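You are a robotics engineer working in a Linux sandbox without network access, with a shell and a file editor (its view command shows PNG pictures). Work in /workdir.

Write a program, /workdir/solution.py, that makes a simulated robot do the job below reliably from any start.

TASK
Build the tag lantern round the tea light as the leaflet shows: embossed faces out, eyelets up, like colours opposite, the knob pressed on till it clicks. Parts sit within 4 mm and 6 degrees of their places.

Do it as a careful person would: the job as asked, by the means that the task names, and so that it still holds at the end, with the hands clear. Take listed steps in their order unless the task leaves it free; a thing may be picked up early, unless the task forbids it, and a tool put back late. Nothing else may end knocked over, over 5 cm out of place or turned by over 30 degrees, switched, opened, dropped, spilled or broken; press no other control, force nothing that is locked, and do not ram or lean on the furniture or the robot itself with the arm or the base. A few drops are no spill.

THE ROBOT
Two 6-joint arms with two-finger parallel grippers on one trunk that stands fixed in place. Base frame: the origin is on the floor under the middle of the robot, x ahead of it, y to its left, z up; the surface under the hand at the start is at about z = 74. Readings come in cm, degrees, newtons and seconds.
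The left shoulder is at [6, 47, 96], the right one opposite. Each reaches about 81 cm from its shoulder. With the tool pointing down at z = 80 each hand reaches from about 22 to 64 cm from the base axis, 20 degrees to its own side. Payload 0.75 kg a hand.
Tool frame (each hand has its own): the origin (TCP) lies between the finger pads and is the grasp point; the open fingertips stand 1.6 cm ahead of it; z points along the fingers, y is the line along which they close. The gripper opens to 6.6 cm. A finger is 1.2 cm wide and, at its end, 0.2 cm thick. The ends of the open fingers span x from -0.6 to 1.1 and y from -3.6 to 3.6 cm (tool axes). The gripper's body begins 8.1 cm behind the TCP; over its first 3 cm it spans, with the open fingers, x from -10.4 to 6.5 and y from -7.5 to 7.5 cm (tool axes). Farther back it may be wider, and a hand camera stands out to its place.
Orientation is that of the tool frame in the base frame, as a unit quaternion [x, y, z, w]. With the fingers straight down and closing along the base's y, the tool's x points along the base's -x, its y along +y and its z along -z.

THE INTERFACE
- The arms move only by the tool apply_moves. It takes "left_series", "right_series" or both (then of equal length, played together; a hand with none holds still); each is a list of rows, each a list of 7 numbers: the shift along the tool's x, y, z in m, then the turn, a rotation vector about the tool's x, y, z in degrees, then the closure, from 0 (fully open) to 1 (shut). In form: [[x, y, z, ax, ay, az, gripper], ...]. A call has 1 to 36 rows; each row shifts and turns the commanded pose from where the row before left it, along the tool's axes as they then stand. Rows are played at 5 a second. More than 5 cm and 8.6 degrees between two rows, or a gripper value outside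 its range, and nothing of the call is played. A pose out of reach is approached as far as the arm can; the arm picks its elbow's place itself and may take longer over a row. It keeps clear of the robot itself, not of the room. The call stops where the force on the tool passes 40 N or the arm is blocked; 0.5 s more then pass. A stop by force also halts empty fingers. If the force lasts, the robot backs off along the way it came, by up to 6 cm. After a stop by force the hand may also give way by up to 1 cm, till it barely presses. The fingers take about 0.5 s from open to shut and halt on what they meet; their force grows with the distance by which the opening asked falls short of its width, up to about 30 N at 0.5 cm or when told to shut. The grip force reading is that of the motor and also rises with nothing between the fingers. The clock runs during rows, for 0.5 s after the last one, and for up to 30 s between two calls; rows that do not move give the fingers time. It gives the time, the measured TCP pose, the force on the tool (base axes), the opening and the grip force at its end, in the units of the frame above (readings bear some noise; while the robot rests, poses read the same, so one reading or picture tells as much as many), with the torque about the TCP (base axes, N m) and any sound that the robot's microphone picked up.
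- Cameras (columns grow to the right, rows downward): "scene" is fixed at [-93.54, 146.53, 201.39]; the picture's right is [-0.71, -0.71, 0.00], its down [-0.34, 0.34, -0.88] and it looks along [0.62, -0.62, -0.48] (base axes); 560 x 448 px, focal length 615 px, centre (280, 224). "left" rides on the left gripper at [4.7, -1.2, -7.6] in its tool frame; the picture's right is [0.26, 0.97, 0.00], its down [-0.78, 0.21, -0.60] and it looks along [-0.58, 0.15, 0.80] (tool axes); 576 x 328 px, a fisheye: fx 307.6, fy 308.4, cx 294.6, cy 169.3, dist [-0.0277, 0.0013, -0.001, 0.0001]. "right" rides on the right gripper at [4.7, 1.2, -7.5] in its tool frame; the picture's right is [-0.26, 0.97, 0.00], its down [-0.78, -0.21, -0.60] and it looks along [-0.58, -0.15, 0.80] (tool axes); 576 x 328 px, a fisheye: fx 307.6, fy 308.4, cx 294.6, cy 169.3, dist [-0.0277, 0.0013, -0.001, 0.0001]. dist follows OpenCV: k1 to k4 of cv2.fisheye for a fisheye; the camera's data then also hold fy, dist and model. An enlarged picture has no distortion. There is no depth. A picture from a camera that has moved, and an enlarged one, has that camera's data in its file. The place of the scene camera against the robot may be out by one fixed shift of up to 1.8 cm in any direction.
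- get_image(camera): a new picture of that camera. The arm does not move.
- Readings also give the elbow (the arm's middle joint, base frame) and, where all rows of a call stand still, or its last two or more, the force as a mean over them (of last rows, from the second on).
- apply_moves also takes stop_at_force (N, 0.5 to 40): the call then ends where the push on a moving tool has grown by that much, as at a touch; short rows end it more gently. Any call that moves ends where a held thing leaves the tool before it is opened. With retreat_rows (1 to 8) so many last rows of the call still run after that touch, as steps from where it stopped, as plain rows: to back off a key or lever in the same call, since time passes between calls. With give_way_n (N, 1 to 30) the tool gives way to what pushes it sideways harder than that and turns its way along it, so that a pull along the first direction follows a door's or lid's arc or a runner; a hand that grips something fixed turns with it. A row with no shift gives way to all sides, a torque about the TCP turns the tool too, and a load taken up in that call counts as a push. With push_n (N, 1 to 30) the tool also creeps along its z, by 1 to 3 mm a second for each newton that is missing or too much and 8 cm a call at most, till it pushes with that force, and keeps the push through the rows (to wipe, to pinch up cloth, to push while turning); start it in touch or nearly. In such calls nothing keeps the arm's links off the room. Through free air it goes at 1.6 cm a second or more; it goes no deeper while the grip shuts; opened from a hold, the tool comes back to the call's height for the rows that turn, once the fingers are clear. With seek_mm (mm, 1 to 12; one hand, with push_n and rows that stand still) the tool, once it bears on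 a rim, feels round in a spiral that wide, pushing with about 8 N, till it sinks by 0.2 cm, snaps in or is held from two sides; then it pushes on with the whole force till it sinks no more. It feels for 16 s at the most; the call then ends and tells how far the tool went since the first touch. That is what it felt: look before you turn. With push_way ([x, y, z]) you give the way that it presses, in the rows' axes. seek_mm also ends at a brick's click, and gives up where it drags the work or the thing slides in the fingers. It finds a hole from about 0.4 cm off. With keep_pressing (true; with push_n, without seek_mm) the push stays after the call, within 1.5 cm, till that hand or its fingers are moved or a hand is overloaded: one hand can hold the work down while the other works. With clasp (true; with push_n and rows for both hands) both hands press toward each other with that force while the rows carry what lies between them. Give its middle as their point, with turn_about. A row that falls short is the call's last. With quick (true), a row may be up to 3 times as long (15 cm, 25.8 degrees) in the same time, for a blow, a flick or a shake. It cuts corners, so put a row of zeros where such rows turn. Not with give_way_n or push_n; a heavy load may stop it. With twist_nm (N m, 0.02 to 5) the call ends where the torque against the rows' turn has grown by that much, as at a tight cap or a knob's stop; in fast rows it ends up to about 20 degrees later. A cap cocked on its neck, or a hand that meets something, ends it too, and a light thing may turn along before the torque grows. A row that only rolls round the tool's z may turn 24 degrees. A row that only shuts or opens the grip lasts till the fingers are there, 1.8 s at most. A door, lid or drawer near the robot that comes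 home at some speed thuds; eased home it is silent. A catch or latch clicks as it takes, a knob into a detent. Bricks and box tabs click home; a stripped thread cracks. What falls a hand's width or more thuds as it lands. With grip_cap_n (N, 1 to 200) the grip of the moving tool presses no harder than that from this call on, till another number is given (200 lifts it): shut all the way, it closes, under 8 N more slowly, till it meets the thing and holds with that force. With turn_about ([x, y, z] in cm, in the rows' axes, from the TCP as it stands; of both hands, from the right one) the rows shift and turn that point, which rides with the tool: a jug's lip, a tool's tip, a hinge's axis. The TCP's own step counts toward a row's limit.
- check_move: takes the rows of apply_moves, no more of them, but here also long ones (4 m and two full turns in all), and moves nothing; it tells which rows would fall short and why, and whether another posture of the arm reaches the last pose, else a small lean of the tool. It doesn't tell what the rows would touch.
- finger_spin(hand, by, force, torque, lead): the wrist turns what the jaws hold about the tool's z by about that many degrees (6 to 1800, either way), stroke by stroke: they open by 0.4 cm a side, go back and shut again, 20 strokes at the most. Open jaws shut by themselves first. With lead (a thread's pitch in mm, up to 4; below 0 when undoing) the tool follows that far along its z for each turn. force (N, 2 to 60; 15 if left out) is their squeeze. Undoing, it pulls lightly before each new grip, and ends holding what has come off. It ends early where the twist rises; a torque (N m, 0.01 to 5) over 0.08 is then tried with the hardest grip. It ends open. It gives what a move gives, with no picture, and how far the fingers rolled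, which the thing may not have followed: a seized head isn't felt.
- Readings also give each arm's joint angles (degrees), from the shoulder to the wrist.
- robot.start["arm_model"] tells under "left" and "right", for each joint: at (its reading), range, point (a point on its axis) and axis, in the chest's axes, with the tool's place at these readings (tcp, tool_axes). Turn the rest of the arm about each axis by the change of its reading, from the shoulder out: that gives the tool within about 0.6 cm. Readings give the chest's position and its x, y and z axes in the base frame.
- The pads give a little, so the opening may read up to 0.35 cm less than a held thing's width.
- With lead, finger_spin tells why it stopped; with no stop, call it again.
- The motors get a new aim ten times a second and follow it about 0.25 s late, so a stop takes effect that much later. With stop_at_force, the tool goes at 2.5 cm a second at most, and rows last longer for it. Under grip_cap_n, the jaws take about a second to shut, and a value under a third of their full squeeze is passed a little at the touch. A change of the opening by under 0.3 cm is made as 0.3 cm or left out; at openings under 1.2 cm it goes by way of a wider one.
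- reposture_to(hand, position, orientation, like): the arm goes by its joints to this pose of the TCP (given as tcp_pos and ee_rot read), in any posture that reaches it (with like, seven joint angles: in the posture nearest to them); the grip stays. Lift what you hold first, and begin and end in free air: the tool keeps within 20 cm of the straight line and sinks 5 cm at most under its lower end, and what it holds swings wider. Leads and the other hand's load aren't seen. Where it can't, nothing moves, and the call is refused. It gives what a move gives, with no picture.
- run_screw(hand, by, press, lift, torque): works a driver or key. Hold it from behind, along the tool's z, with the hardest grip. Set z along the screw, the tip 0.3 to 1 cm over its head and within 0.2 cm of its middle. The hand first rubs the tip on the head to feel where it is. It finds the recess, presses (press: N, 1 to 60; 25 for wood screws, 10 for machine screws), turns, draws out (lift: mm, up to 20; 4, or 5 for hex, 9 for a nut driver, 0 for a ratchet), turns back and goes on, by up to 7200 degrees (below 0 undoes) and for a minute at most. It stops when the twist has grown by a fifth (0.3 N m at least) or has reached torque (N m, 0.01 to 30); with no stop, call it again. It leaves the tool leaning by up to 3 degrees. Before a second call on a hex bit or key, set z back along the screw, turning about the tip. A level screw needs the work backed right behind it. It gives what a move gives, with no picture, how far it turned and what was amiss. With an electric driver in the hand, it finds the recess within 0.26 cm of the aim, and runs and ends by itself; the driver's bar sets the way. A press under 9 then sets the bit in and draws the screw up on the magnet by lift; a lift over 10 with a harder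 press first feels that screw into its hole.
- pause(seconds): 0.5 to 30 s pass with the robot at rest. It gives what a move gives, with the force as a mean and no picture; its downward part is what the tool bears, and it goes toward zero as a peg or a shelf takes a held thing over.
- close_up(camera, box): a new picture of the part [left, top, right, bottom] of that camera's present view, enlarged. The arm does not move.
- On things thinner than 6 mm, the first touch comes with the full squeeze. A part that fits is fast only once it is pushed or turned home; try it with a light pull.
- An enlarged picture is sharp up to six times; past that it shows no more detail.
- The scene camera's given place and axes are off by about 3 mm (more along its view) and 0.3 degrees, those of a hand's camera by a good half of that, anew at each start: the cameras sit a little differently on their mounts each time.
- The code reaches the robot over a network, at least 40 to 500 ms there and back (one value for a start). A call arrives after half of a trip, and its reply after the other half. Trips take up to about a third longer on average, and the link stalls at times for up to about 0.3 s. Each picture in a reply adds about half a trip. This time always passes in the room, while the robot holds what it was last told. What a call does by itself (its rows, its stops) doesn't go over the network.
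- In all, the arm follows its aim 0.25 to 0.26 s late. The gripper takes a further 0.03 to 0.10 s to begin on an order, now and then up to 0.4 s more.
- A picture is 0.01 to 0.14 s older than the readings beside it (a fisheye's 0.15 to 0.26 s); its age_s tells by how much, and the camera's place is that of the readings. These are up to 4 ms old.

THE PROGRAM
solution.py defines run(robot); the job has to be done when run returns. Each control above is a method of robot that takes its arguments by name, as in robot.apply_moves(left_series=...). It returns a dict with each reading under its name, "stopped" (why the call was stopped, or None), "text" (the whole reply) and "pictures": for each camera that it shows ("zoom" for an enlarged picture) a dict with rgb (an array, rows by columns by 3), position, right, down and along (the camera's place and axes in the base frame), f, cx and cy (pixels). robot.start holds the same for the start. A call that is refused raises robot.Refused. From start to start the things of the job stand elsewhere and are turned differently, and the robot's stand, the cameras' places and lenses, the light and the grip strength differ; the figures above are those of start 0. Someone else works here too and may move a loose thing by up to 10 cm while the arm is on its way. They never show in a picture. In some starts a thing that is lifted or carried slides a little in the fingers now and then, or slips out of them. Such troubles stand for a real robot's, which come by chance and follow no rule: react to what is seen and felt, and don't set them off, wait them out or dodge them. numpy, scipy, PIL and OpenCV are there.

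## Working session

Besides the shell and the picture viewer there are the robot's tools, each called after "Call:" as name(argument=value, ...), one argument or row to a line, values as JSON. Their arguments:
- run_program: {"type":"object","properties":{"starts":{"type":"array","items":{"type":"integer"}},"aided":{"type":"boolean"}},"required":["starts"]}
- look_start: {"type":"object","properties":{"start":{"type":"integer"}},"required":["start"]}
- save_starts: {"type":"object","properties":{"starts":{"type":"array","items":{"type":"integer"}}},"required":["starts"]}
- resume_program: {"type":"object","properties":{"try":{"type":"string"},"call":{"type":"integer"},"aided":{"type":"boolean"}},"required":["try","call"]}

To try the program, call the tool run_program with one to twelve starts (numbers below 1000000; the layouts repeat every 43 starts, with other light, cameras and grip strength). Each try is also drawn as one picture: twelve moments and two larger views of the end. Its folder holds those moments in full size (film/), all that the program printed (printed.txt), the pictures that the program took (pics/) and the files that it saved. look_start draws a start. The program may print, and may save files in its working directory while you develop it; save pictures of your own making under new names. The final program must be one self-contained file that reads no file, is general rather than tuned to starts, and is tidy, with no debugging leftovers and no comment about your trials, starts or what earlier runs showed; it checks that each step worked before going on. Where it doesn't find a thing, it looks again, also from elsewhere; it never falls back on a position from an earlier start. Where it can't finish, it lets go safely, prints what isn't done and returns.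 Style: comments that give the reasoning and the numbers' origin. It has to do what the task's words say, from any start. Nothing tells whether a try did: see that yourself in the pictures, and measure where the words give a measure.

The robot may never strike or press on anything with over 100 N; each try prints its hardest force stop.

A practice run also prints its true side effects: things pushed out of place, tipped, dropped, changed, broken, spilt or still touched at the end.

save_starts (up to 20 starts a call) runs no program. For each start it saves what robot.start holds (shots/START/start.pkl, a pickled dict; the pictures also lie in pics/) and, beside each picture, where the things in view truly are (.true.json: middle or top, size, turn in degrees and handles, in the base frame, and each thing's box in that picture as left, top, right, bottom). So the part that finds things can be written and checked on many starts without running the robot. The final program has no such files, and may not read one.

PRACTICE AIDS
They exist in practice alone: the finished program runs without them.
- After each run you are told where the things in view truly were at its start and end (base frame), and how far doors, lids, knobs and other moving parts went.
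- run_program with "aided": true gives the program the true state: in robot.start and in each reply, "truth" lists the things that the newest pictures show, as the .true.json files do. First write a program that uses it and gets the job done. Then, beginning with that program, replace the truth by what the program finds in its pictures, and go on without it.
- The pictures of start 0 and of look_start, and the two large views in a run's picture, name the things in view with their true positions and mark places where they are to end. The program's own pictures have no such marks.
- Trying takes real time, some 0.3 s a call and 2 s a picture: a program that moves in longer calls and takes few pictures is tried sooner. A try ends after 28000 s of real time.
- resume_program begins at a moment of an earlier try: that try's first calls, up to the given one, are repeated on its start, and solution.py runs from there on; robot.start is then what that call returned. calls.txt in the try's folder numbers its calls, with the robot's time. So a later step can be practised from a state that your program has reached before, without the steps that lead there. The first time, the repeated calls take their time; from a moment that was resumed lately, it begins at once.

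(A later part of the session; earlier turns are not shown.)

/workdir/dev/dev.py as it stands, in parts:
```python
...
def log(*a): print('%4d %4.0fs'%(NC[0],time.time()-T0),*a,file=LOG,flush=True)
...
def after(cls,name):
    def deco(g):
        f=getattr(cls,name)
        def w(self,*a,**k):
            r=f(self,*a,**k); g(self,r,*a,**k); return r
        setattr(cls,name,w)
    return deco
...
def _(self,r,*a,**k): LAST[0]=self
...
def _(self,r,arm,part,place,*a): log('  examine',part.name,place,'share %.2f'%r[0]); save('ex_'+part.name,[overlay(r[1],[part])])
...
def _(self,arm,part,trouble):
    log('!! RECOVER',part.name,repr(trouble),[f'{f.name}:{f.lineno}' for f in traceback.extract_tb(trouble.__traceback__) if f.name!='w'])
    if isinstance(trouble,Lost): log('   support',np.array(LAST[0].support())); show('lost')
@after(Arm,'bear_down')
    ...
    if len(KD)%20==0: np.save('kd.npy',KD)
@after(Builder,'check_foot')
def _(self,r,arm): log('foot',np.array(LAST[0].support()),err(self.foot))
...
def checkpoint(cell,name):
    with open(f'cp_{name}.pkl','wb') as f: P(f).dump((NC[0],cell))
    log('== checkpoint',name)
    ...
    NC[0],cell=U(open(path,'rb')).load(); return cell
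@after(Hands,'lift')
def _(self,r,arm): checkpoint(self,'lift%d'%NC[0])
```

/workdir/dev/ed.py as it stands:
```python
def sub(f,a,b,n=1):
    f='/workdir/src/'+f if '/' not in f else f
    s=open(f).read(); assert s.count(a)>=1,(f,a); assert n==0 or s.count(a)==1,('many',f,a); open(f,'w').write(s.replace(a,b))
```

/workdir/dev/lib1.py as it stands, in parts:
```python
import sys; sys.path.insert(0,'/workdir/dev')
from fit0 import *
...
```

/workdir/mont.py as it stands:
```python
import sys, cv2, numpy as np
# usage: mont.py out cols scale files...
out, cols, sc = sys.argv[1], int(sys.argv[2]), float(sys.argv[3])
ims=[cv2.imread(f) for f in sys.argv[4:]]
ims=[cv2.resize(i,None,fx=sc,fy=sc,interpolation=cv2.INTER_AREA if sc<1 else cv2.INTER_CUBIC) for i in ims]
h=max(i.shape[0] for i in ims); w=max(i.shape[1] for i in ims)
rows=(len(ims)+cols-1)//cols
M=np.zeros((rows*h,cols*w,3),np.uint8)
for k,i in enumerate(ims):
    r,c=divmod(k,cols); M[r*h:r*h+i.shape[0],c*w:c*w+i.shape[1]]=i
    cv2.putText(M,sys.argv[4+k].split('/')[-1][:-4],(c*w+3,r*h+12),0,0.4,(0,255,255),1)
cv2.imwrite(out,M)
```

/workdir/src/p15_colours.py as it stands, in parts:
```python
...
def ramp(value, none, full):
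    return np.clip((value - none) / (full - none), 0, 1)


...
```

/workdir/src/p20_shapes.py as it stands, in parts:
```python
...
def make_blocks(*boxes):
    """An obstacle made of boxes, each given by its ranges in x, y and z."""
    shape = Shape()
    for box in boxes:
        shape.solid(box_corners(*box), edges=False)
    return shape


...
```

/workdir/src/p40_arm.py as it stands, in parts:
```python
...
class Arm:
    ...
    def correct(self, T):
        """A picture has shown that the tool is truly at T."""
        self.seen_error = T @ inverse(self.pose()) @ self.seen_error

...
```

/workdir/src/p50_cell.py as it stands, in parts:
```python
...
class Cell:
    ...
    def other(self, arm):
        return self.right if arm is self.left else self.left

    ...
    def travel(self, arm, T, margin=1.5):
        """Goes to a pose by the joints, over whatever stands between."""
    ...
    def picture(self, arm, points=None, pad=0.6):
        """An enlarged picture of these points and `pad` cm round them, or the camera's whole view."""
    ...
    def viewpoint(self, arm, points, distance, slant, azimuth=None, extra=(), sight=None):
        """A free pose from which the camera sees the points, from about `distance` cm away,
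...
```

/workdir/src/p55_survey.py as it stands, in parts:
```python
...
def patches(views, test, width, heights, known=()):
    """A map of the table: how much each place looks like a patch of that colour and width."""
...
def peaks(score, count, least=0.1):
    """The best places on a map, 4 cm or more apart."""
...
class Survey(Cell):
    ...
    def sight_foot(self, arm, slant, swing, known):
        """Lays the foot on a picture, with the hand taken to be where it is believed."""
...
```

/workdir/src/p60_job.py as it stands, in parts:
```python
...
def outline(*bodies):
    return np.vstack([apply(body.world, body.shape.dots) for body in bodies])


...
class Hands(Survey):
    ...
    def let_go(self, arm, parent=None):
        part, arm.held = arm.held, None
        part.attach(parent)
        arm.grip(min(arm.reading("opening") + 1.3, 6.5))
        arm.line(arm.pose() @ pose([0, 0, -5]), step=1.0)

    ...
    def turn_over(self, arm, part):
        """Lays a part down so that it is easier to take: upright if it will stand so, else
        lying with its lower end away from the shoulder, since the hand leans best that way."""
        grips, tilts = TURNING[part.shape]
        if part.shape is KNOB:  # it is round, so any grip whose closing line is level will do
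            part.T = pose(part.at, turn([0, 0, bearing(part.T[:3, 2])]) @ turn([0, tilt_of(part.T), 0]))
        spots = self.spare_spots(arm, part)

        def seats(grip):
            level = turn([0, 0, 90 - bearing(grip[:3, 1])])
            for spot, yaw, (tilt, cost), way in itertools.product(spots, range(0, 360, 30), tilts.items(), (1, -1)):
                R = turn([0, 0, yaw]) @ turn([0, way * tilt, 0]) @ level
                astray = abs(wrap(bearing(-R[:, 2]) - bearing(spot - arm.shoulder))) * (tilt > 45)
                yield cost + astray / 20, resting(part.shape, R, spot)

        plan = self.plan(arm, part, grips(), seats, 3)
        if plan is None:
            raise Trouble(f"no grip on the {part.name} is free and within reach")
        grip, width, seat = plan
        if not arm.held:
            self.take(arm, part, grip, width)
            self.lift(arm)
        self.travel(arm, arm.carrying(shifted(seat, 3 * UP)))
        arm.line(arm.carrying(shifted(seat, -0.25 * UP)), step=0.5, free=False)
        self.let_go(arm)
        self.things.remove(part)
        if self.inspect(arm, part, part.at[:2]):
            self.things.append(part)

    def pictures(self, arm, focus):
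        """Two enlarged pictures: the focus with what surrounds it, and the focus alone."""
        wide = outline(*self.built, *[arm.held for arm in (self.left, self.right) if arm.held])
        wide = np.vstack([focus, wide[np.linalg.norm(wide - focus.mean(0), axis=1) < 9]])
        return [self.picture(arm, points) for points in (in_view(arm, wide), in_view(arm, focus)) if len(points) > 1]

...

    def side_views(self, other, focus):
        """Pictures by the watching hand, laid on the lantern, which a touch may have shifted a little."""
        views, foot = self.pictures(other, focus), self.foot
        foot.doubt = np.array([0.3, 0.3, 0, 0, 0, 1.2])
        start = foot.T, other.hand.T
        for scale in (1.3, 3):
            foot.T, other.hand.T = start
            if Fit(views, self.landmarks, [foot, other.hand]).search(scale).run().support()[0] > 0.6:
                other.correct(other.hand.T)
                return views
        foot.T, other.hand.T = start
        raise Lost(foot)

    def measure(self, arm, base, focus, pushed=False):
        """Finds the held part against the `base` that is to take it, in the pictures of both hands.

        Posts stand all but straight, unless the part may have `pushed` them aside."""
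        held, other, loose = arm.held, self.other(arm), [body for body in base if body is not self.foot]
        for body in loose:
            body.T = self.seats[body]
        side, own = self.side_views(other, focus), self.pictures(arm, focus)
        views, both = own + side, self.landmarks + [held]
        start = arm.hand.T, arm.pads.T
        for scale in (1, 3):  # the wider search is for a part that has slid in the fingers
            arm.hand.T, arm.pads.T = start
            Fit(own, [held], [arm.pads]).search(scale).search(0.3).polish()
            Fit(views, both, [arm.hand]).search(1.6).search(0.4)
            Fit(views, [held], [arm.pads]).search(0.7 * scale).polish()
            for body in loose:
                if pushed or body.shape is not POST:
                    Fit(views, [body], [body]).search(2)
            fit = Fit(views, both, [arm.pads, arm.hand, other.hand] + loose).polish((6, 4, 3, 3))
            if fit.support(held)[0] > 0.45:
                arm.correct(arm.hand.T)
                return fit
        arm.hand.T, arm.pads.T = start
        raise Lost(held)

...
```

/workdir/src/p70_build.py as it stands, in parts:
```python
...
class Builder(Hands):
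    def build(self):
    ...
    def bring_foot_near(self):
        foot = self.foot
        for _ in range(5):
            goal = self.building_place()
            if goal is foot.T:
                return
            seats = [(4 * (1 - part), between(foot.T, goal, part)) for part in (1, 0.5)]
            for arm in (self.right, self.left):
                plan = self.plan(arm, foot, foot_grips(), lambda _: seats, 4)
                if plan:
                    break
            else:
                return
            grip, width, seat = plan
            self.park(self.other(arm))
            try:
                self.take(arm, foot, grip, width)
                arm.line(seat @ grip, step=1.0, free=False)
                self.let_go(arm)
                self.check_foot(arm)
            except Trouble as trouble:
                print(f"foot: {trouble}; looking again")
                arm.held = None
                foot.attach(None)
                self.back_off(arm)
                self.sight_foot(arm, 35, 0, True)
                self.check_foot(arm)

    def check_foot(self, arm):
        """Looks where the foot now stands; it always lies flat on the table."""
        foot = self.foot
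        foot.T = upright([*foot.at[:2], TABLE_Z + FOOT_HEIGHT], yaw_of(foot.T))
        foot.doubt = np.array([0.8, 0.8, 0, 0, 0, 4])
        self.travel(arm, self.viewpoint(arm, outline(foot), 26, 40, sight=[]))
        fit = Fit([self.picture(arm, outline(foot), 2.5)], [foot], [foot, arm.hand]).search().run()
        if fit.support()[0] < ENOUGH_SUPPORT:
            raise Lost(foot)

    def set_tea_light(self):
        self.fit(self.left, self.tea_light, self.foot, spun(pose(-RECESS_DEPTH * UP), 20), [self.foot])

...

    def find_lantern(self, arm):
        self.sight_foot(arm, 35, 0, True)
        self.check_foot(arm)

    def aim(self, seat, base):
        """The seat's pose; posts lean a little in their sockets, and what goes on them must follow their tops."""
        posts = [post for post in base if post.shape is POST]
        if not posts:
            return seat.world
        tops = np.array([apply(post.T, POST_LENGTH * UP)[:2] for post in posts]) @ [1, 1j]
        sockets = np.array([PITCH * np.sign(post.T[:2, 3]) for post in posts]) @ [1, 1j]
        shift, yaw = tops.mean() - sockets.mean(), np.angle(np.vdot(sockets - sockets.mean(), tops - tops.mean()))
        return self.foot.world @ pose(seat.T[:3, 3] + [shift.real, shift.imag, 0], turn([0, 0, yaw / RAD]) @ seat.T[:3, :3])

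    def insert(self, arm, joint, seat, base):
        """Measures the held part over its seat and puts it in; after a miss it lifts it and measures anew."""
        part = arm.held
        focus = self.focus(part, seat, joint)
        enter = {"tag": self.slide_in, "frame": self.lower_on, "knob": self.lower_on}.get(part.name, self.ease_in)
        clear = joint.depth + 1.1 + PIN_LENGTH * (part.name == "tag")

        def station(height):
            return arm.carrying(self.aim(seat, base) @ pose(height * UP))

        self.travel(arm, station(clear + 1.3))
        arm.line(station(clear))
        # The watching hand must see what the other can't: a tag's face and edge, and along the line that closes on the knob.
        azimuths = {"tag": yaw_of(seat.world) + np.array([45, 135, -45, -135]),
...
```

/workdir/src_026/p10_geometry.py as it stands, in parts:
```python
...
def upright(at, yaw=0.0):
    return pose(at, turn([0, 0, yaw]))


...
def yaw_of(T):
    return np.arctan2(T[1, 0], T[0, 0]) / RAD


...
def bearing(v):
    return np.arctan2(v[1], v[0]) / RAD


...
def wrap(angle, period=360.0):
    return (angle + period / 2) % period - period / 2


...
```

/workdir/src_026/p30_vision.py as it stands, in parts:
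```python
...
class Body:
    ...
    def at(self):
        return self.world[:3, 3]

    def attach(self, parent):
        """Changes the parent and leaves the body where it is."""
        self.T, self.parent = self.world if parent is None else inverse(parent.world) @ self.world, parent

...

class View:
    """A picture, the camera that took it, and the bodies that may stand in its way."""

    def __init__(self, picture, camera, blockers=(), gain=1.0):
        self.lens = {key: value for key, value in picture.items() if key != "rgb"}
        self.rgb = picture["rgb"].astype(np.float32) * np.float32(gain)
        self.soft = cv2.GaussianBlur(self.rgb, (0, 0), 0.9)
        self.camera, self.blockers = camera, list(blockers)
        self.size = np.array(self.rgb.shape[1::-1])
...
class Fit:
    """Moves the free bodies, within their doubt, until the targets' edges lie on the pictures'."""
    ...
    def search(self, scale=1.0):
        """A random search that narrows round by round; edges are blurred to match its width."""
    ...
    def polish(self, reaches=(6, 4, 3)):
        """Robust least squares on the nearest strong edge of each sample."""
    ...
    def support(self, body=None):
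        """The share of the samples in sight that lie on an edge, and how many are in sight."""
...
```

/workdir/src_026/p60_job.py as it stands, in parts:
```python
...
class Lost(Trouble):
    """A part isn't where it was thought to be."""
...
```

View /tmp/a.png

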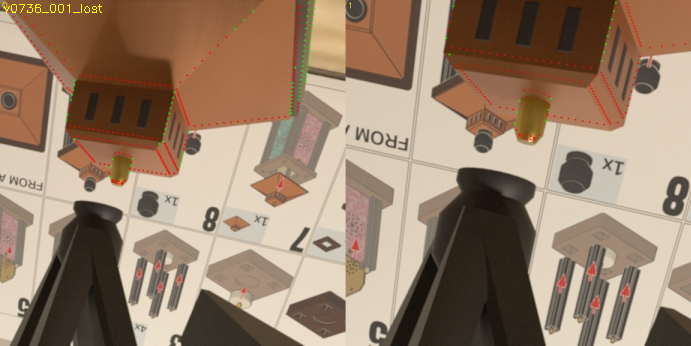

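```bash
cd /workdir && cat > /tmp/e.py <<'E'
import sys; sys.path.insert(0,'/workdir/dev')
from ed import sub
def cut(f,a,b,new):
    f='/workdir/src/'+f; s=open(f).read(); i=s.index(a); j=s.index(b,i) if b else len(s); open(f,'w').write(s[:i]+new+s[j:])
cut('p60_job.py','    def side_views','    def measure','''    def side_views(self, other, focus):
        """Pictures by the watching hand, laid on the lantern, which a touch may have shifted a little."""
        views, foot = self.pictures(other, focus), self.foot
        foot.doubt = np.array([0.3, 0.3, 0, 0, 0, 1.2])
        free = [foot, other.hand] + [body for body in (self.frame, self.roof) if body in self.built]
        start, tries = [body.T for body in free], []
        for scale in (1.3, 3, 0.7, 5):
            Fit(views, self.landmarks, free[:2]).search(scale).run()
            tries.append((Fit(views, self.landmarks, free).polish().support()[0], [body.T for body in free]))
            put(free, start)
            if tries[-1][0] > 0.65:
                break
        share, poses = max(tries, key=lambda tried: tried[0])
        if share < 0.45:
            raise Lost(foot)
        put(free, poses)
        other.correct(other.hand.T)
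        return views

''')
sub('p30_vision.py','''class View:''','''def put(bodies, poses):
    for body, T in zip(bodies, poses):
        body.T = T


class View:''')
sub('p60_job.py','''        for body in loose:
            body.T = self.seats[body]
''','''        put(self.seats, self.seats.values())
''')
cut('p70_build.py','    def check_foot','    def set_tea_light','''    def find_lantern(self, arm):
        """Looks where the foot now stands, with all that is built on it; it always lies flat on the table."""
        foot, look = self.foot, LOOKS[FOOT]
        foot.attach(None)
        believed = foot.T = upright([*foot.at[:2], TABLE_Z + FOOT_HEIGHT], yaw_of(foot.T))
        foot.doubt = np.array([1.0, 1.0, 0, 0, 0, 6])
        height = outline(*self.built)[:, 2].max() - foot.at[2]
        round_about = [(make_blocks(((-13, 13), (-13, 13), (-3, height))), believed)]
        for swing in (0, 30, -30):
            azimuth = bearing(foot.at - arm.shoulder) + swing
            self.travel(arm, self.viewpoint(arm, outline(foot), 27 + height / 2, 42, [azimuth], round_about, []))
            overview = self.overview(arm)
            score = patches([overview], look.test, look.width, [look.height])
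            for place in [foot.at[:2]] + peaks(score * (np.linalg.norm(GRID - foot.at[:2], axis=-1) < 16), 2):
                view, tries = self.picture(arm, outline(*self.built) + [*(place - foot.at[:2]), 0], 3), []
                for yaw in (0, 15, -15, 30, -30, 45):
                    foot.T = upright([*place, believed[2, 3]], yaw_of(believed) + yaw)
                    tries.append((Fit([view], self.landmarks, [foot]).search(1.3).run().support()[0], foot.T))
                foot.T, hand = max(tries, key=lambda tried: tried[0])[1], arm.hand.T
                share, count = Fit([view], self.landmarks, [foot, arm.hand]).run().support()
                if share * ramp(count, 20, 60) > ENOUGH_SUPPORT:
                    foot.T = foot.T @ upright((0, 0, 0), -90 * round(wrap(yaw_of(foot.T) - yaw_of(believed)) / 90))
                    return
                foot.T, arm.hand.T = believed, hand
        raise Lost(foot)

''')
cut('p70_build.py','''    def find_lantern(self, arm):
        self.sight_foot''','    def aim(','')
sub('p70_build.py','''                self.let_go(arm)
                self.check_foot(arm)
''','''                self.let_go(arm)
''')
sub('p70_build.py','''                self.sight_foot(arm, 35, 0, True)
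                self.check_foot(arm)
''','''            self.find_lantern(arm)
''')
sub('/workdir/dev/dev.py',"@after(Builder,'check_foot')","@after(Builder,'find_lantern')")
sub('/workdir/dev/dev.py',"@after(Hands,'lift')\ndef _(self,r,arm): checkpoint(self,'lift%d'%NC[0])\n","")
sub('/workdir/dev/dev.py',"    if isinstance(trouble,Lost): log('   support'","    checkpoint(self,'rec%d'%NC[0])\n    if isinstance(trouble,Lost): log('   support'")
E
python /tmp/e.py && cd dev && python -c "import dev" && rm -f log.txt moves.txt && cd .. && cat > solution.py <<'E'
import sys; sys.path.insert(0,'/workdir/dev')
from dev import *
def run(robot):
    try:
        c=Builder(robot); c.build(); log('ALL DONE')
    except Exception: log(traceback.format_exc())
E
cat > dev/summ.sh <<'E'
#!/bin/bash
# summary of a run
for d in /workdir/runs/$1_start*; do echo "== $(basename $d): $(grep -c 'confirm True' $d/log.txt) in; $(tail -2 $d/log.txt | grep -v '^$' | tail -1 | cut -c1-110); measures $(grep -c ' measure ' $d/log.txt)"; grep -h "RECOVER\|confirm False\|plan NONE" $d/log.txt | cut -c1-${2:-130} | head -${3:-6}; grep -h -o "^[0-9]* .*heard: [a-z]*" $d/moves.txt | awk '{printf "%s:%s ",$1,$NF}'; echo; done
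E
chmod +x dev/summ.sh
```

```text
(no output)
```

Call:
run_program(
  starts=[0,2,3,4,5,6,7,8],
  aided=true,
)

```text
start 0: the program ran to its end; ended at 881 s after 543 calls; force stops 0; side effects: lantern tag is still touched; picture: runs/030_start0/film.png
truly, at the start (base frame, cm): lantern foot middle [44.9, -7.2, 75.1], turned 161.0 degrees; battery tea light middle [33.1, 18.2, 76.6], turned -55.0 degrees; grooved post middle [55.2, 28.2, 81.5], turned -96.0 degrees; grooved post middle [54.5, 22.2, 81.5], turned -96.0 degrees; grooved post middle [53.9, 16.3, 81.5], turned -96.0 degrees; grooved post middle [53.2, 10.3, 81.5], turned -96.0 degrees; pink pierced tag middle [49.0, -28.0, 80.2], turned -90.0 degrees; teal pierced tag middle [49.0, -39.0, 80.2], turned -90.0 degrees; pink pierced tag middle [55.0, -39.0, 80.2], turned -90.0 degrees; teal pierced tag middle [55.0, -28.0, 80.2], turned -90.0 degrees; lantern top frame middle [44.7, 21.8, 75.8], turned 118.0 degrees; copper roof middle [41.0, -21.5, 77.4], turned 121.0 degrees; roof knob middle [52.1, -34.2, 75.9], turned -27.0 degrees; lantern tag board middle [45.0, -33.5, 75.5], turned -90.0 degrees; inking leaflet middle [68.0, 86.0, 85.3], turned -90.0 degrees
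truly, at the end (base frame, cm): lantern foot middle [35.8, -40.8, 75.9], turned -164.0 degrees; battery tea light middle [35.8, -40.7, 78.3], turned -28.0 degrees; grooved post middle [31.9, -38.6, 82.1], turned -164.0 degrees; grooved post middle [38.0, -36.9, 82.1], turned -164.0 degrees; grooved post middle [33.6, -44.7, 82.1], turned -164.0 degrees; grooved post middle [39.6, -42.9, 82.1], turned -164.0 degrees; pink pierced tag middle [48.9, -28.0, 80.2], turned -90.0 degrees; teal pierced tag middle [48.9, -39.0, 80.2], turned -90.0 degrees; pink pierced tag middle [33.2, -39.6, 100.2], turned -160.0 degrees; teal pierced tag middle [54.9, -28.1, 80.2], turned -90.0 degrees; lantern top frame middle [44.4, 22.0, 75.8], turned 118.0 degrees; copper roof middle [40.9, -21.5, 77.4], turned 120.0 degrees; roof knob middle [52.0, -34.2, 75.9], turned -27.0 degrees; lantern post board middle [45.4, 20.4, 75.1], turned -97.0 degrees; lantern tag board middle [44.9, -33.5, 75.5], turned -90.0 degrees; lantern leaflet middle [77.2, -10.2, 87.3], turned -81.0 degrees
tag: the foot isn't where it should be; trying again
tag: the foot isn't where it should be; trying again
tag: the foot isn't where it should be; trying again
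tag: the foot isn't where it should be; trying again
tag: the foot isn't where it should be; trying again
tag: the foot isn't where it should be; trying again
tag: the foot isn't where it should be; trying again
tag: the foot isn't where it should be; trying again
tag: the foot isn't where it should be; trying again
tag: the foot isn't where it should be; trying again
tag: the foot isn't where it should be; trying again
tag: the foot isn't where it should be; trying again

start 2: the program ran to its end; ended at 1201 s after 715 calls; force stops 0; side effects: none; picture: runs/030_start2/film.png
truly, at the start (base frame, cm): lantern foot middle [51.3, 2.6, 75.1], turned -148.0 degrees; battery tea light middle [39.8, 12.5, 76.3], turned 160.0 degrees; grooved post middle [53.5, 35.5, 81.5], turned -90.0 degrees; grooved post middle [53.5, 29.5, 81.5], turned -90.0 degrees; grooved post middle [53.5, 23.5, 81.5], turned -90.0 degrees; grooved post middle [53.5, 17.5, 81.5], turned -90.0 degrees; pink pierced tag middle [48.7, -20.9, 80.2], turned -85.0 degrees; teal pierced tag middle [49.7, -31.8, 80.2], turned -85.0 degrees; pink pierced tag middle [55.7, -31.3, 80.2], turned -85.0 degrees; teal pierced tag middle [54.7, -20.4, 80.2], turned -85.0 degrees; lantern top frame middle [46.8, 29.5, 75.8], turned -88.0 degrees; copper roof middle [34.1, -16.1, 77.5], turned -107.0 degrees; roof knob middle [44.0, -43.1, 75.1], turned 13.0 degrees; lantern tag board middle [45.2, -26.7, 75.5], turned -85.0 degrees; inking leaflet middle [68.1, 91.0, 85.3], turned -90.0 degrees
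truly, at the end (base frame, cm): lantern foot middle [35.1, -4.2, 75.1], turned -172.0 degrees; grooved post middle [31.6, -1.5, 81.3], turned -172.0 degrees; grooved post middle [37.8, -0.6, 81.3], turned -171.0 degrees; grooved post middle [32.5, -7.7, 81.3], turned -172.0 degrees; grooved post middle [38.7, -6.9, 81.3], turned -172.0 degrees; teal pierced tag middle [35.7, -7.3, 81.6], turned 8.0 degrees; pink pierced tag middle [32.1, -4.6, 81.6], turned -82.0 degrees; teal pierced tag middle [34.7, -1.1, 81.6], turned -172.0 degrees; lantern top frame middle [35.2, -4.2, 87.7], turned -172.0 degrees; copper roof middle [35.2, -4.2, 90.0], turned -172.0 degrees; roof knob middle [35.2, -4.2, 92.9], turned 78.0 degrees; lantern tag board middle [44.9, -26.8, 75.5], turned -85.0 degrees; lantern post board middle [44.8, 26.6, 75.1], turned -90.0 degrees

start 3: the program ran to its end; ended at 32 s after 17 calls; force stops 0; side effects: none; picture: runs/030_start3/film.png
truly, at the start (base frame, cm): lantern foot middle [49.8, -6.7, 75.1], turned 95.0 degrees; battery tea light middle [48.3, 18.5, 76.6], turned 117.0 degrees; grooved post middle [54.1, 34.1, 81.5], turned -76.0 degrees; grooved post middle [55.5, 28.3, 81.5], turned -76.0 degrees; grooved post middle [56.9, 22.5, 81.5], turned -76.0 degrees; grooved post middle [58.3, 16.6, 81.5], turned -76.0 degrees; pink pierced tag middle [48.8, -22.1, 80.2], turned -88.0 degrees; teal pierced tag middle [49.2, -33.1, 80.2], turned -88.0 degrees; pink pierced tag middle [55.2, -32.9, 80.2], turned -88.0 degrees; teal pierced tag middle [54.8, -21.9, 80.2], turned -88.0 degrees; lantern top frame middle [38.5, 35.4, 75.4], turned -70.0 degrees; copper roof middle [30.8, -33.3, 77.2], turned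 -139.0 degrees; roof knob middle [40.9, -31.8, 75.9], turned -100.0 degrees; lantern tag board middle [45.0, -27.7, 75.5], turned -88.0 degrees; lantern post board middle [48.0, 23.4, 75.1], turned -76.0 degrees
truly, at the end (base frame, cm): lantern foot middle [49.8, -6.7, 75.1], turned 95.0 degrees; battery tea light middle [48.3, 18.5, 76.6], turned 117.0 degrees; grooved post middle [54.1, 34.1, 81.5], turned -76.0 degrees; grooved post middle [55.5, 28.3, 81.5], turned -76.0 degrees; grooved post middle [56.9, 22.5, 81.5], turned -76.0 degrees; grooved post middle [58.3, 16.6, 81.5], turned -76.0 degrees; pink pierced tag middle [48.8, -22.1, 80.2], turned -88.0 degrees; teal pierced tag middle [49.2, -33.1, 80.2], turned -88.0 degrees; pink pierced tag middle [55.2, -32.9, 80.2], turned -88.0 degrees; teal pierced tag middle [54.8, -21.9, 80.2], turned -88.0 degrees; lantern top frame middle [38.5, 35.4, 75.4], turned -70.0 degrees; copper roof middle [30.8, -33.3, 77.2], turned -139.0 degrees; roof knob middle [40.9, -31.8, 75.9], turned -100.0 degrees; lantern post board middle [48.0, 23.4, 75.1], turned -76.0 degrees; lantern leaflet middle [78.6, -1.0, 87.3], turned -82.0 degrees; lantern tag board middle [45.0, -27.7, 75.5], turned -88.0 degrees

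start 4: the program ran to its end; ended at 1086 s after 709 calls; force stops 0; side effects: none; picture: runs/030_start4/film.png
truly, at the start (base frame, cm): lantern foot middle [50.0, -4.3, 75.1], turned -173.0 degrees; battery tea light middle [34.0, 12.8, 76.3], turned -173.0 degrees; grooved post middle [56.6, 34.2, 81.5], turned -95.0 degrees; grooved post middle [56.2, 28.2, 81.5], turned -95.0 degrees; grooved post middle [55.7, 22.2, 81.5], turned -95.0 degrees; grooved post middle [55.2, 16.2, 81.5], turned -95.0 degrees; pink pierced tag middle [48.7, -21.8, 80.2], turned -95.0 degrees; teal pierced tag middle [47.7, -32.8, 80.2], turned -95.0 degrees; pink pierced tag middle [53.7, -33.3, 80.2], turned -95.0 degrees; teal pierced tag middle [54.7, -22.3, 80.2], turned -95.0 degrees; lantern top frame middle [48.5, 31.7, 76.0], turned -24.0 degrees; copper roof middle [30.3, -19.5, 77.1], turned -179.0 degrees; roof knob middle [40.0, -29.0, 75.9], turned 149.0 degrees; lantern tag board middle [44.2, -26.9, 75.5], turned -95.0 degrees; lantern post board middle [47.5, 25.9, 75.1], turned -95.0 degrees
truly, at the end (base frame, cm): lantern foot middle [35.7, -6.3, 75.1], turned -170.0 degrees; battery tea light middle [35.8, -6.4, 77.5], turned -149.0 degrees; grooved post middle [32.1, -3.8, 81.3], turned -170.0 degrees; grooved post middle [38.3, -2.7, 81.3], turned -80.0 degrees; grooved post middle [33.2, -10.0, 81.3], turned -170.0 degrees; grooved post middle [39.4, -8.9, 81.3], turned -170.0 degrees; teal pierced tag middle [36.3, -9.4, 81.6], turned 10.0 degrees; pink pierced tag middle [32.6, -6.8, 81.6], turned -80.0 degrees; teal pierced tag middle [35.2, -3.2, 81.6], turned -170.0 degrees; lantern top frame middle [35.8, -6.3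, 87.7], turned -80.0 degrees; copper roof middle [35.8, -6.4, 90.0], turned -170.0 degrees; roof knob middle [35.8, -6.4, 92.9], turned 158.0 degrees; lantern tag board middle [43.7, -26.9, 75.5], turned -95.0 degrees; lantern post board middle [47.1, 25.8, 75.1], turned -95.0 degrees

start 5: the program ran to its end; ended at 1396 s after 784 calls; force stops 0; side effects: none; picture: runs/030_start5/film.png
truly, at the start (base frame, cm): lantern foot middle [55.5, -6.5, 75.1], turned 133.0 degrees; battery tea light middle [50.5, 10.0, 76.6], turned -52.0 degrees; grooved post middle [60.8, 28.2, 81.5], turned -89.0 degrees; grooved post middle [60.9, 22.2, 81.5], turned -89.0 degrees; grooved post middle [60.9, 16.2, 81.5], turned -89.0 degrees; grooved post middle [61.0, 10.2, 81.5], turned -89.0 degrees; pink pierced tag middle [54.3, -25.6, 80.2], turned -88.0 degrees; teal pierced tag middle [54.7, -36.6, 80.2], turned -88.0 degrees; pink pierced tag middle [60.7, -36.4, 80.2], turned -88.0 degrees; teal pierced tag middle [60.3, -25.4, 80.2], turned -88.0 degrees; lantern top frame middle [49.1, 28.1, 76.0], turned 152.0 degrees; copper roof middle [37.0, -41.5, 77.3], turned -67.0 degrees; roof knob middle [46.4, -35.5, 75.9], turned 127.0 degrees; lantern tag board middle [50.5, -31.3, 75.5], turned -88.0 degrees; inking leaflet middle [73.1, 86.0, 85.3], turned -90.0 degrees
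truly, at the end (base frame, cm): lantern foot middle [38.5, -6.5, 75.1], turned 98.0 degrees; battery tea light middle [38.6, -6.6, 77.5], turned -62.0 degrees; grooved post middle [35.0, -3.8, 81.3], turned -172.0 degrees; grooved post middle [41.2, -2.9, 81.3], turned -172.0 degrees; grooved post middle [35.8, -10.1, 81.3], turned -172.0 degrees; grooved post middle [42.1, -9.2, 81.3], turned -172.0 degrees; teal pierced tag middle [38.1, -3.3, 81.6], turned -172.0 degrees; pink pierced tag middle [35.4, -6.9, 81.6], turned -82.0 degrees; teal pierced tag middle [39.0, -9.6, 81.6], turned 8.0 degrees; lantern top frame middle [38.5, -6.5, 87.7], turned 8.0 degrees; copper roof middle [38.5, -6.5, 90.0], turned -172.0 degrees; roof knob middle [38.5, -6.5, 92.9], turned 163.0 degrees; lantern tag board middle [50.4, -31.3, 75.5], turned -88.0 degrees; lantern post board middle [51.9, 19.3, 75.1], turned -89.0 degrees
foot: the foot isn't where it should be; looking again

start 6: the program ran to its end; ended at 1215 s after 742 calls; force stops 0; side effects: none; picture: runs/030_start6/film.png
truly, at the start (base frame, cm): lantern foot middle [44.2, -3.4, 75.1], turned -58.0 degrees; battery tea light middle [39.1, 11.1, 76.6], turned 27.0 degrees; grooved post middle [53.5, 30.5, 81.5], turned -90.0 degrees; grooved post middle [53.5, 24.5, 81.5], turned -90.0 degrees; grooved post middle [53.5, 18.5, 81.5], turned -90.0 degrees; grooved post middle [53.5, 12.5, 81.5], turned -90.0 degrees; pink pierced tag middle [47.4, -24.8, 80.2], turned -87.0 degrees; teal pierced tag middle [47.9, -35.8, 80.2], turned -87.0 degrees; pink pierced tag middle [53.9, -35.5, 80.2], turned -87.0 degrees; teal pierced tag middle [53.4, -24.5, 80.2], turned -87.0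 degrees; lantern top frame middle [44.8, 25.7, 76.0], turned -20.0 degrees; copper roof middle [37.2, -26.3, 77.6], turned -87.0 degrees; roof knob middle [51.8, -47.2, 75.1], turned -139.0 degrees; lantern tag board middle [43.7, -30.5, 75.5], turned -87.0 degrees; lantern post board middle [45.0, 21.5, 75.1], turned -90.0 degrees
truly, at the end (base frame, cm): lantern foot middle [35.6, -5.8, 75.1], turned -81.0 degrees; grooved post middle [32.0, -3.1, 81.3], turned -171.0 degrees; grooved post middle [38.3, -2.2, 81.3], turned -172.0 degrees; grooved post middle [32.9, -9.4, 81.3], turned -171.0 degrees; grooved post middle [39.2, -8.5, 81.3], turned -172.0 degrees; pink pierced tag middle [36.1, -9.0, 81.6], turned 9.0 degrees; pink pierced tag middle [35.2, -2.7, 81.6], turned -171.0 degrees; teal pierced tag middle [32.5, -6.3, 81.6], turned -81.0 degrees; lantern top frame middle [35.6, -5.8, 87.7], turned 8.0 degrees; copper roof middle [35.7, -5.7, 90.0], turned 8.0 degrees; roof knob middle [35.7, -5.7, 92.9], turned 107.0 degrees; lantern tag board middle [43.0, -30.6, 75.5], turned -88.0 degrees; lantern post board middle [44.5, 21.5, 75.1], turned -90.0 degrees
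knob: the knob isn't where it should be; trying again

start 7: the program ran to its end; ended at 1401 s after 770 calls; force stops 0; side effects: none; picture: runs/030_start7/film.png
truly, at the start (base frame, cm): lantern foot middle [34.9, -2.2, 75.1], turned 35.0 degrees; battery tea light middle [47.2, 12.3, 76.3], turned -179.0 degrees; grooved post middle [48.5, 35.5, 81.5], turned -90.0 degrees; grooved post middle [48.5, 29.5, 81.5], turned -90.0 degrees; grooved post middle [48.5, 23.5, 81.5], turned -90.0 degrees; grooved post middle [48.5, 17.5, 81.5], turned -90.0 degrees; pink pierced tag middle [42.7, -21.2, 80.2], turned -86.0 degrees; teal pierced tag middle [43.4, -32.2, 80.2], turned -86.0 degrees; pink pierced tag middle [49.4, -31.8, 80.2], turned -86.0 degrees; teal pierced tag middle [48.7, -20.8, 80.2], turned -86.0 degrees; lantern top frame middle [41.2, 39.7, 75.5], turned 94.0 degrees; copper roof middle [33.6, -16.3, 77.5], turned 112.0 degrees; roof knob middle [35.1, -29.3, 75.9], turned 141.0 degrees; lantern tag board middle [39.1, -27.0, 75.5], turned -86.0 degrees; lantern post board middle [40.0, 26.5, 75.1], turned -90.0 degrees; lantern leaflet middle [71.4, -2.6, 87.3], turned -76.0 degrees
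truly, at the end (base frame, cm): lantern foot middle [34.0, -3.8, 75.1], turned 11.0 degrees; grooved post middle [30.3, -1.3, 81.3], turned -79.0 degrees; grooved post middle [36.6, -0.1, 81.3], turned -169.0 degrees; grooved post middle [31.5, -7.6, 81.3], turned -169.0 degrees; grooved post middle [37.7, -6.4, 81.3], turned -169.0 degrees; teal pierced tag middle [34.7, -7.0, 81.6], turned 11.0 degrees; pink pierced tag middle [31.0, -4.5, 81.6], turned -79.0 degrees; lantern top frame middle [34.1, -3.8, 87.7], turned 11.0 degrees; copper roof middle [34.1, -3.8, 90.0], turned 101.0 degrees; roof knob middle [34.1, -3.8, 92.9], turned 124.0 degrees; lantern post board middle [39.8, 26.5, 75.1], turned -90.0 degrees; lantern tag board middle [38.8, -27.0, 75.5], turned -87.0 degrees

start 8: the program ran to its end; ended at 171 s after 71 calls; force stops 0; side effects: none; picture: runs/030_start8/film.png
truly, at the start (base frame, cm): lantern foot middle [42.7, -2.7, 75.1], turned -85.0 degrees; battery tea light middle [57.3, 16.8, 76.6], turned -106.0 degrees; grooved post middle [53.0, 32.0, 81.5], turned -90.0 degrees; grooved post middle [52.9, 26.0, 81.5], turned -90.0 degrees; grooved post middle [52.9, 20.0, 81.5], turned -90.0 degrees; grooved post middle [52.8, 14.0, 81.5], turned -90.0 degrees; pink pierced tag middle [49.7, -22.6, 80.2], turned -90.0 degrees; teal pierced tag middle [49.6, -33.6, 80.2], turned -90.0 degrees; pink pierced tag middle [55.6, -33.6, 80.2], turned -90.0 degrees; teal pierced tag middle [55.7, -22.6, 80.2], turned -90.0 degrees; lantern top frame middle [40.8, 32.3, 76.1], turned -109.0 degrees; copper roof middle [34.1, -16.4, 77.4], turned -83.0 degrees; roof knob middle [46.2, -32.1, 75.9], turned -11.0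 degrees; lantern post board middle [44.4, 23.1, 75.1], turned -90.0 degrees; lantern tag board middle [45.6, -28.0, 75.5], turned -90.0 degrees
truly, at the end (base frame, cm): lantern foot middle [35.8, -5.1, 75.1], turned -81.0 degrees; battery tea light middle [57.3, 16.8, 76.6], turned -106.0 degrees; grooved post middle [53.0, 32.0, 81.5], turned -90.0 degrees; grooved post middle [52.9, 26.0, 81.5], turned -90.0 degrees; grooved post middle [52.9, 20.0, 81.5], turned -90.0 degrees; grooved post middle [52.8, 14.0, 81.5], turned -90.0 degrees; pink pierced tag middle [49.7, -22.6, 80.2], turned -90.0 degrees; teal pierced tag middle [49.6, -33.6, 80.2], turned -90.0 degrees; pink pierced tag middle [55.6, -33.6, 80.2], turned -90.0 degrees; teal pierced tag middle [55.7, -22.6, 80.2], turned -90.0 degrees; lantern top frame middle [40.8, 32.3, 76.1], turned -109.0 degrees; copper roof middle [34.1, -16.4, 77.4], turned -83.0 degrees; roof knob middle [46.2, -32.1, 75.9], turned -11.0 degrees; lantern tag board middle [45.6, -28.0, 75.5], turned -90.0 degrees; lantern post board middle [44.4, 23.1, 75.1], turned -90.0 degrees
```

```bash
cd /workdir && dev/summ.sh 030
```

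```text
== 030_start0: 5 in; load.Trouble: the tag could not be put in its place; measures 21
 398  422s !! RECOVER tag Lost("the foot isn't where it should be") ['fit:191', 'place:214', 'insert:265', 'measure:263', 'side_vi
 411  447s !! RECOVER tag Lost("the foot isn't where it should be") ['fit:189', 'recover:236', 'find_lantern:114']
 424  465s !! RECOVER tag Lost("the foot isn't where it should be") ['fit:189', 'recover:236', 'find_lantern:114']
 437  487s !! RECOVER tag Lost("the foot isn't where it should be") ['fit:189', 'recover:236', 'find_lantern:114']
 450  511s !! RECOVER tag Lost("the foot isn't where it should be") ['fit:189', 'recover:236', 'find_lantern:114']
 464  533s !! RECOVER tag Lost("the foot isn't where it should be") ['fit:189', 'recover:236', 'find_lantern:114']
401:thud 
== 030_start2: 12 in;  715  777s ALL DONE; measures 34
711:snap 
== 030_start3: 0 in; load.Lost: the foot isn't where it should be; measures 0

== 030_start4: 12 in;  709  712s ALL DONE; measures 32
705:snap 
== 030_start5: 12 in;  784  903s ALL DONE; measures 42
 444  517s confirm False [-0.47 -0.48  0.05] [0.3 1.8 0.5] [  0.74 180.  ] tag at [38.38 -9.31 81.65] yaw -80 tilt 1.8 | err [-0.4
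780:snap 
== 030_start6: 12 in;  742  767s ALL DONE; measures 32
 610  653s !! RECOVER knob Lost("the knob isn't where it should be") ['fit:191', 'place:212', 'take:156']
738:snap 
== 030_start7: 12 in;  770  878s ALL DONE; measures 41
766:snap 
== 030_start8: 0 in; KeyError: <load.Shape object at 0x7fc820c99130>; measures 0
  71  101s plan NONE tea light
```

```bash
cd /workdir && awk '$1>=280 && $1<=401' runs/030_start0/log.txt | grep -v "side 0\|^ *File\|^ *raise" | sed 's/sup \[[^]]*\]//; s/pads.*//' | cut -c1-150 | tail -32; echo; cat runs/030_start3/log.txt | head -12 | cut -c1-150
```

```text
 300  321s   touchy line miss [ 0.06 -0.02  0.29 -0.43 -0.22  0.1 ] F [-5.2, 8.6, 1.5] 
 306  325s confirm True [-0.01 -0.03 -0.01] [-0.1  0.1 -0.5] [  0.89 772.  ] post at [37.69 -3.34 81.29] yaw 98 tilt 0.1 | err [-0.91 -0.84 -0.01] yaw
 306  325s == checkpoint 05
 307  327s plan left post pick lean 20 toward -8 x [-0.93  0.12 -0.34] seat lean 20 toward -82 x [-0.14  0.93 -0.34] [31.44 -4.26 74.6 ] tilt 0 q [ 24
 313  331s   at grip [  0.93 456.  ] post at [54.18 27.3  81.55] yaw 173 tilt 0.0 | err [-0.72 -1.1   0.05] yaw -0 true tilt 0
 314  332s   settled [0.52 0.47 0.53] mm
 315  332s took [  0.45 456.  ] open 1.53 F [-3.4, 0.6, 1.6] post at [54.3  27.33 81.63] yaw 173 tilt 0.5 | err [-0.6  -1.07  0.13] yaw 0 true tilt 0
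 316  333s   touchy line miss [-0.07 -0.08  0.03 -0.2   0.21  0.27] F [0.2, 0.7, -4.2] 
 324  347s   measure rel [-0.3  -0.65  1.05] [-0.5  0.5 -0.3]  
 329  351s   measure rel [-0.15 -0.59 -0.01] [-8.1  7.6  0.3]  
 335  355s   settled [ 0.46  0.2  -0.01] mm
 336  358s   touchy line miss [-0.03 -0.03  0.21 -0.06 -0.42 -0.2 ] F [-4.3, 7.1, 4.8] 
 342  363s confirm True [-0.02  0.04  0.01] [ 0.1  0.1 -0.7] [  0.94 858.  ] post at [31.32 -4.15 81.31] yaw 98 tilt 0.1 | err [-0.88 -0.75  0.01] yaw
 342  363s == checkpoint 06
 343  365s plan right tag pick lean 0 toward -93 x [-0.01 -1.    0.  ] seat lean 0 toward 60 x [-0.99 -0.15 -0.  ] [34.47 -3.66 76.2 ] tilt 0 q [  8. 
 350  370s   at grip [  0.81 258.  ] tag at [ 53.43 -39.82  80.19] yaw 180 tilt 0.4 | err [-1.57 -0.82 -0.01] yaw -0 true tilt 90
 354  371s   settled [ 0.9   0.3  -0.07] mm
 355  372s took [  0.22 258.  ] open 0.08 F [2.7, -0.4, 1.6] tag at [ 53.52 -39.81  80.19] yaw 180 tilt 0.4 | err [-1.48 -0.81 -0.01] yaw -0 true tilt
 356  373s   touchy line miss [-0.22 -0.04 -0.75 -0.09  0.96 -0.07] F [2.5, 0.0, -3.0] 
 365  386s   measure rel [-0.37 -0.01  1.84] [-0.3  0.2 -0.5] grooves [[0.41, -3.14], [0.35, 3.19]]  
 367  388s   touchy line miss [ 0.09 -0.16 -0.14 -0.14 -0.4  -0.18] F [1.9, 2.5, 2.1] 
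 371  392s   measure rel [-0.2  -0.12  0.14] [-0.3  0.2 -0.1] grooves [[0.21, -3.03], [0.2, 3.29]]  
 388  402s   lined up [[0.3, 0.3], [0.3, 0.3]] rel [ 0.09 -0.03  0.47] [-0.3 -0.4 -0.1]
 389  403s   dipped rel [-0.11  0.08 -0.69] [ 0.5  0.6 -0. ] F [-6.3, -8.5, -3.0]
 390  405s   touchy line miss [ 0.09  0.11  0.04  0.08 -0.07 -0.02] F [6.0, 9.9, 0.1] 
 394  410s   measure rel [ 0.05 -0.1  -2.04] [-0.   0.1 -0. ] grooves [[-0.05, -3.08], [-0.05, 3.29]]  
 395  414s   touchy line miss [ 0.2   0.15  0.92  0.53 -0.48 -0.24] F [0.0, 0.8, 7.9] 
 396  419s   touchy line miss [ 0.05 -0.01 -0.18 -0.31 -0.02 -0.17] F [0.4, -1.2, -5.7] 
 398  422s !! RECOVER tag Lost("the foot isn't where it should be") ['fit:191', 'place:214', 'insert:265', 'measure:263', 'side_views:252']
 398  422s == checkpoint rec398
 398  422s    support [   0.08 1267.  ]
 399  424s   touchy line miss [ 0.12  0.11 -0.12 -0.21 -0.12 -0.08] F [-6.3, -10.6, -6.2] 

   4    5s   examine foot [24.  -9.5] share 0.24
   5    6s   examine foot [28.  -8.5] share 0.09
   8    9s   examine foot [24.5  2. ] share 0.24
   9   11s   examine foot [42.5 -3. ] share 0.23
  12   15s   examine foot [ 28.  -14.5] share 0.21
  13   16s   examine foot [ 24. -15.] share 0.29
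  16   19s   examine foot [ 29.  -15.5] share 0.21
  17   20s   examine foot [41.5 -5.5] share 0.26
  17   20s Traceback (most recent call last):
  File "solution.py", line 5, in run
    c=Builder(robot); c.build(); log('ALL DONE')
                      ~~~~~~~^^
```

```bash
cd /workdir && awk '$1>=394 && $1<=397' runs/030_start0/moves.txt | cut -c1-170; ls runs/030_start3/pics | tr '\n' ' '; python mont.py /tmp/a.png 2 0.8 $(ls runs/030_start3/pics/*left.png | sed -n '2,3p') runs/030_start3/v0004*.jpg runs/030_start3/v0009*.jpg
```

```text
395 apply_moves right 17 {} t 636.8 [35.1, -1.53, 87.9] q [56.6, 38.1, 0.0, 67.7, 2.3, 68.7, 46.4] F [0.0, 0.8, 7.9] op 0.08  []
396 apply_moves right 30 {} t 643.5 [35.04, -1.61, 99.09] q [56.6, 35.1, 0.0, 51.4, 2.1, 88.3, 46.6] F [0.4, -1.2, -5.7] op 0.08  []
000_left.json 000_left.png 000_right.json 000_right.png 000_scene.json 000_scene.png 004_left.json 004_left.png 005_zoom.json 005_zoom.png 006_zoom.json 006_zoom.png 009_left.json 009_left.png 010_zoom.json 010_zoom.png 011_zoom.json 011_zoom.png 014_left.json 014_left.png 015_zoom.json 015_zoom.png 016_zoom.json 016_zoom.png 019_left.json 019_left.png 020_zoom.json 020_zoom.png 021_zoom.json 021_zoom.png 
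```

View /tmp/a.png

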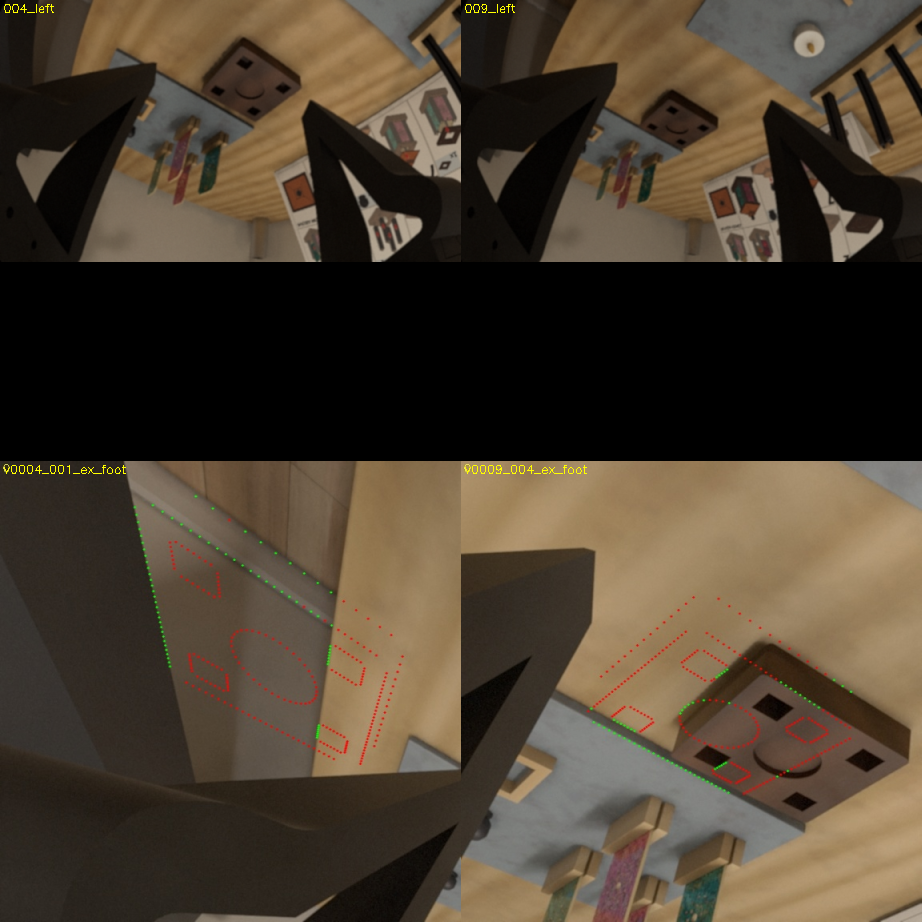

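```bash
cd /workdir && cat > /tmp/t.py <<'E'
import cv2,glob,numpy as np
def wood(f):
    p=cv2.imread(f)[:,:,::-1].reshape(-1,3).astype(float); r=p[:,0]+1
    m=(abs(p[:,1]/r-.78)<.13)&(abs(p[:,2]/r-.5)<.17)&(r>60); p=p[m]
    if len(p)<3000: return None
    lo,hi=np.percentile(p[:,0],[50,90]); c=np.median(p[(p[:,0]>=lo)&(p[:,0]<=hi)],0); return '%3d %.2f %.2f %2d%%'%(c[0],c[1]/c[0],c[2]/c[0],100*m.mean())
for d in sorted(glob.glob('runs/030_*')+glob.glob('runs/026_start1*')):
    print(d[5:],*[wood(f) for s in('left','right') for f in sorted(glob.glob(d+f'/pics/*_{s}.png'))[:3]],sep=' | ')
print([ (wood(f'shots/{s}/pics/000_left.png') or '')[:3]+'/'+(wood(f'shots/{s}/pics/000_right.png') or '')[:3] for s in range(32)])
E
python /tmp/t.py; python mont.py /tmp/a.png 1 0.8 runs/030_start0/v0394*.jpg
```

```text
026_start1 | 162 0.77 0.51 43% | 216 0.79 0.52 40% | 194 0.78 0.51 31% | 162 0.81 0.54 31% | 179 0.81 0.54 41% | 184 0.80 0.54 32%
026_start10 | 210 0.78 0.51 40% | 197 0.78 0.50 42% | 168 0.78 0.49 29% | 161 0.76 0.48 36% | 175 0.76 0.49 41% | 185 0.76 0.48 37%
030_start0 | 177 0.77 0.53 39% | 180 0.78 0.51 42% | 187 0.78 0.51 33% | 162 0.79 0.51 30% | 183 0.80 0.52 43% | 181 0.79 0.51 31%
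030_start2 | 163 0.80 0.53 41% | 174 0.80 0.52 44% | 184 0.79 0.51 29% | 180 0.79 0.53 37% | 224 0.80 0.55 43% | 199 0.80 0.54 33%
030_start3 | 133 0.77 0.50 42% | 141 0.79 0.50 35% | 127 0.78 0.50 29% | 154 0.79 0.51 36%
030_start4 | 204 0.78 0.52 44% | 174 0.78 0.51 38% | 201 0.78 0.51 29% | 185 0.78 0.51 30% | 203 0.79 0.52 40% | 202 0.78 0.51 31%
030_start5 | 159 0.76 0.52 41% | 170 0.77 0.50 36% | 178 0.77 0.49 27% | 161 0.79 0.51 29% | 186 0.79 0.52 40% | 177 0.78 0.50 30%
030_start6 | 201 0.75 0.49 45% | 192 0.74 0.47 44% | 171 0.74 0.47 33% | 156 0.81 0.54 30% | 176 0.81 0.55 39% | 192 0.81 0.55 29%
030_start7 | 201 0.81 0.55 33% | 184 0.80 0.54 40% | 205 0.80 0.54 26% | 183 0.80 0.53 32% | 185 0.79 0.52 35% | 200 0.79 0.53 27%
030_start8 | 197 0.77 0.50 40% | 186 0.77 0.49 38% | 175 0.77 0.49 27% | 183 0.78 0.50 30% | 210 0.78 0.51 39% | 211 0.77 0.50 29%
['177/162', '162/162', '163/180', '133/154', '204/185', '159/161', '201/156', '201/183', '197/183', '182/163', '210/161', '202/170', '209/178', '168/182', '208/153', '206/173', '227/181', '171/182', '184/190', '160/182', '151/169', '205/156', '198/165', '202/182', '169/181', '223/226', '199/151', '229/154', '209/171', '175/152', '190/173', '197/189']
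```

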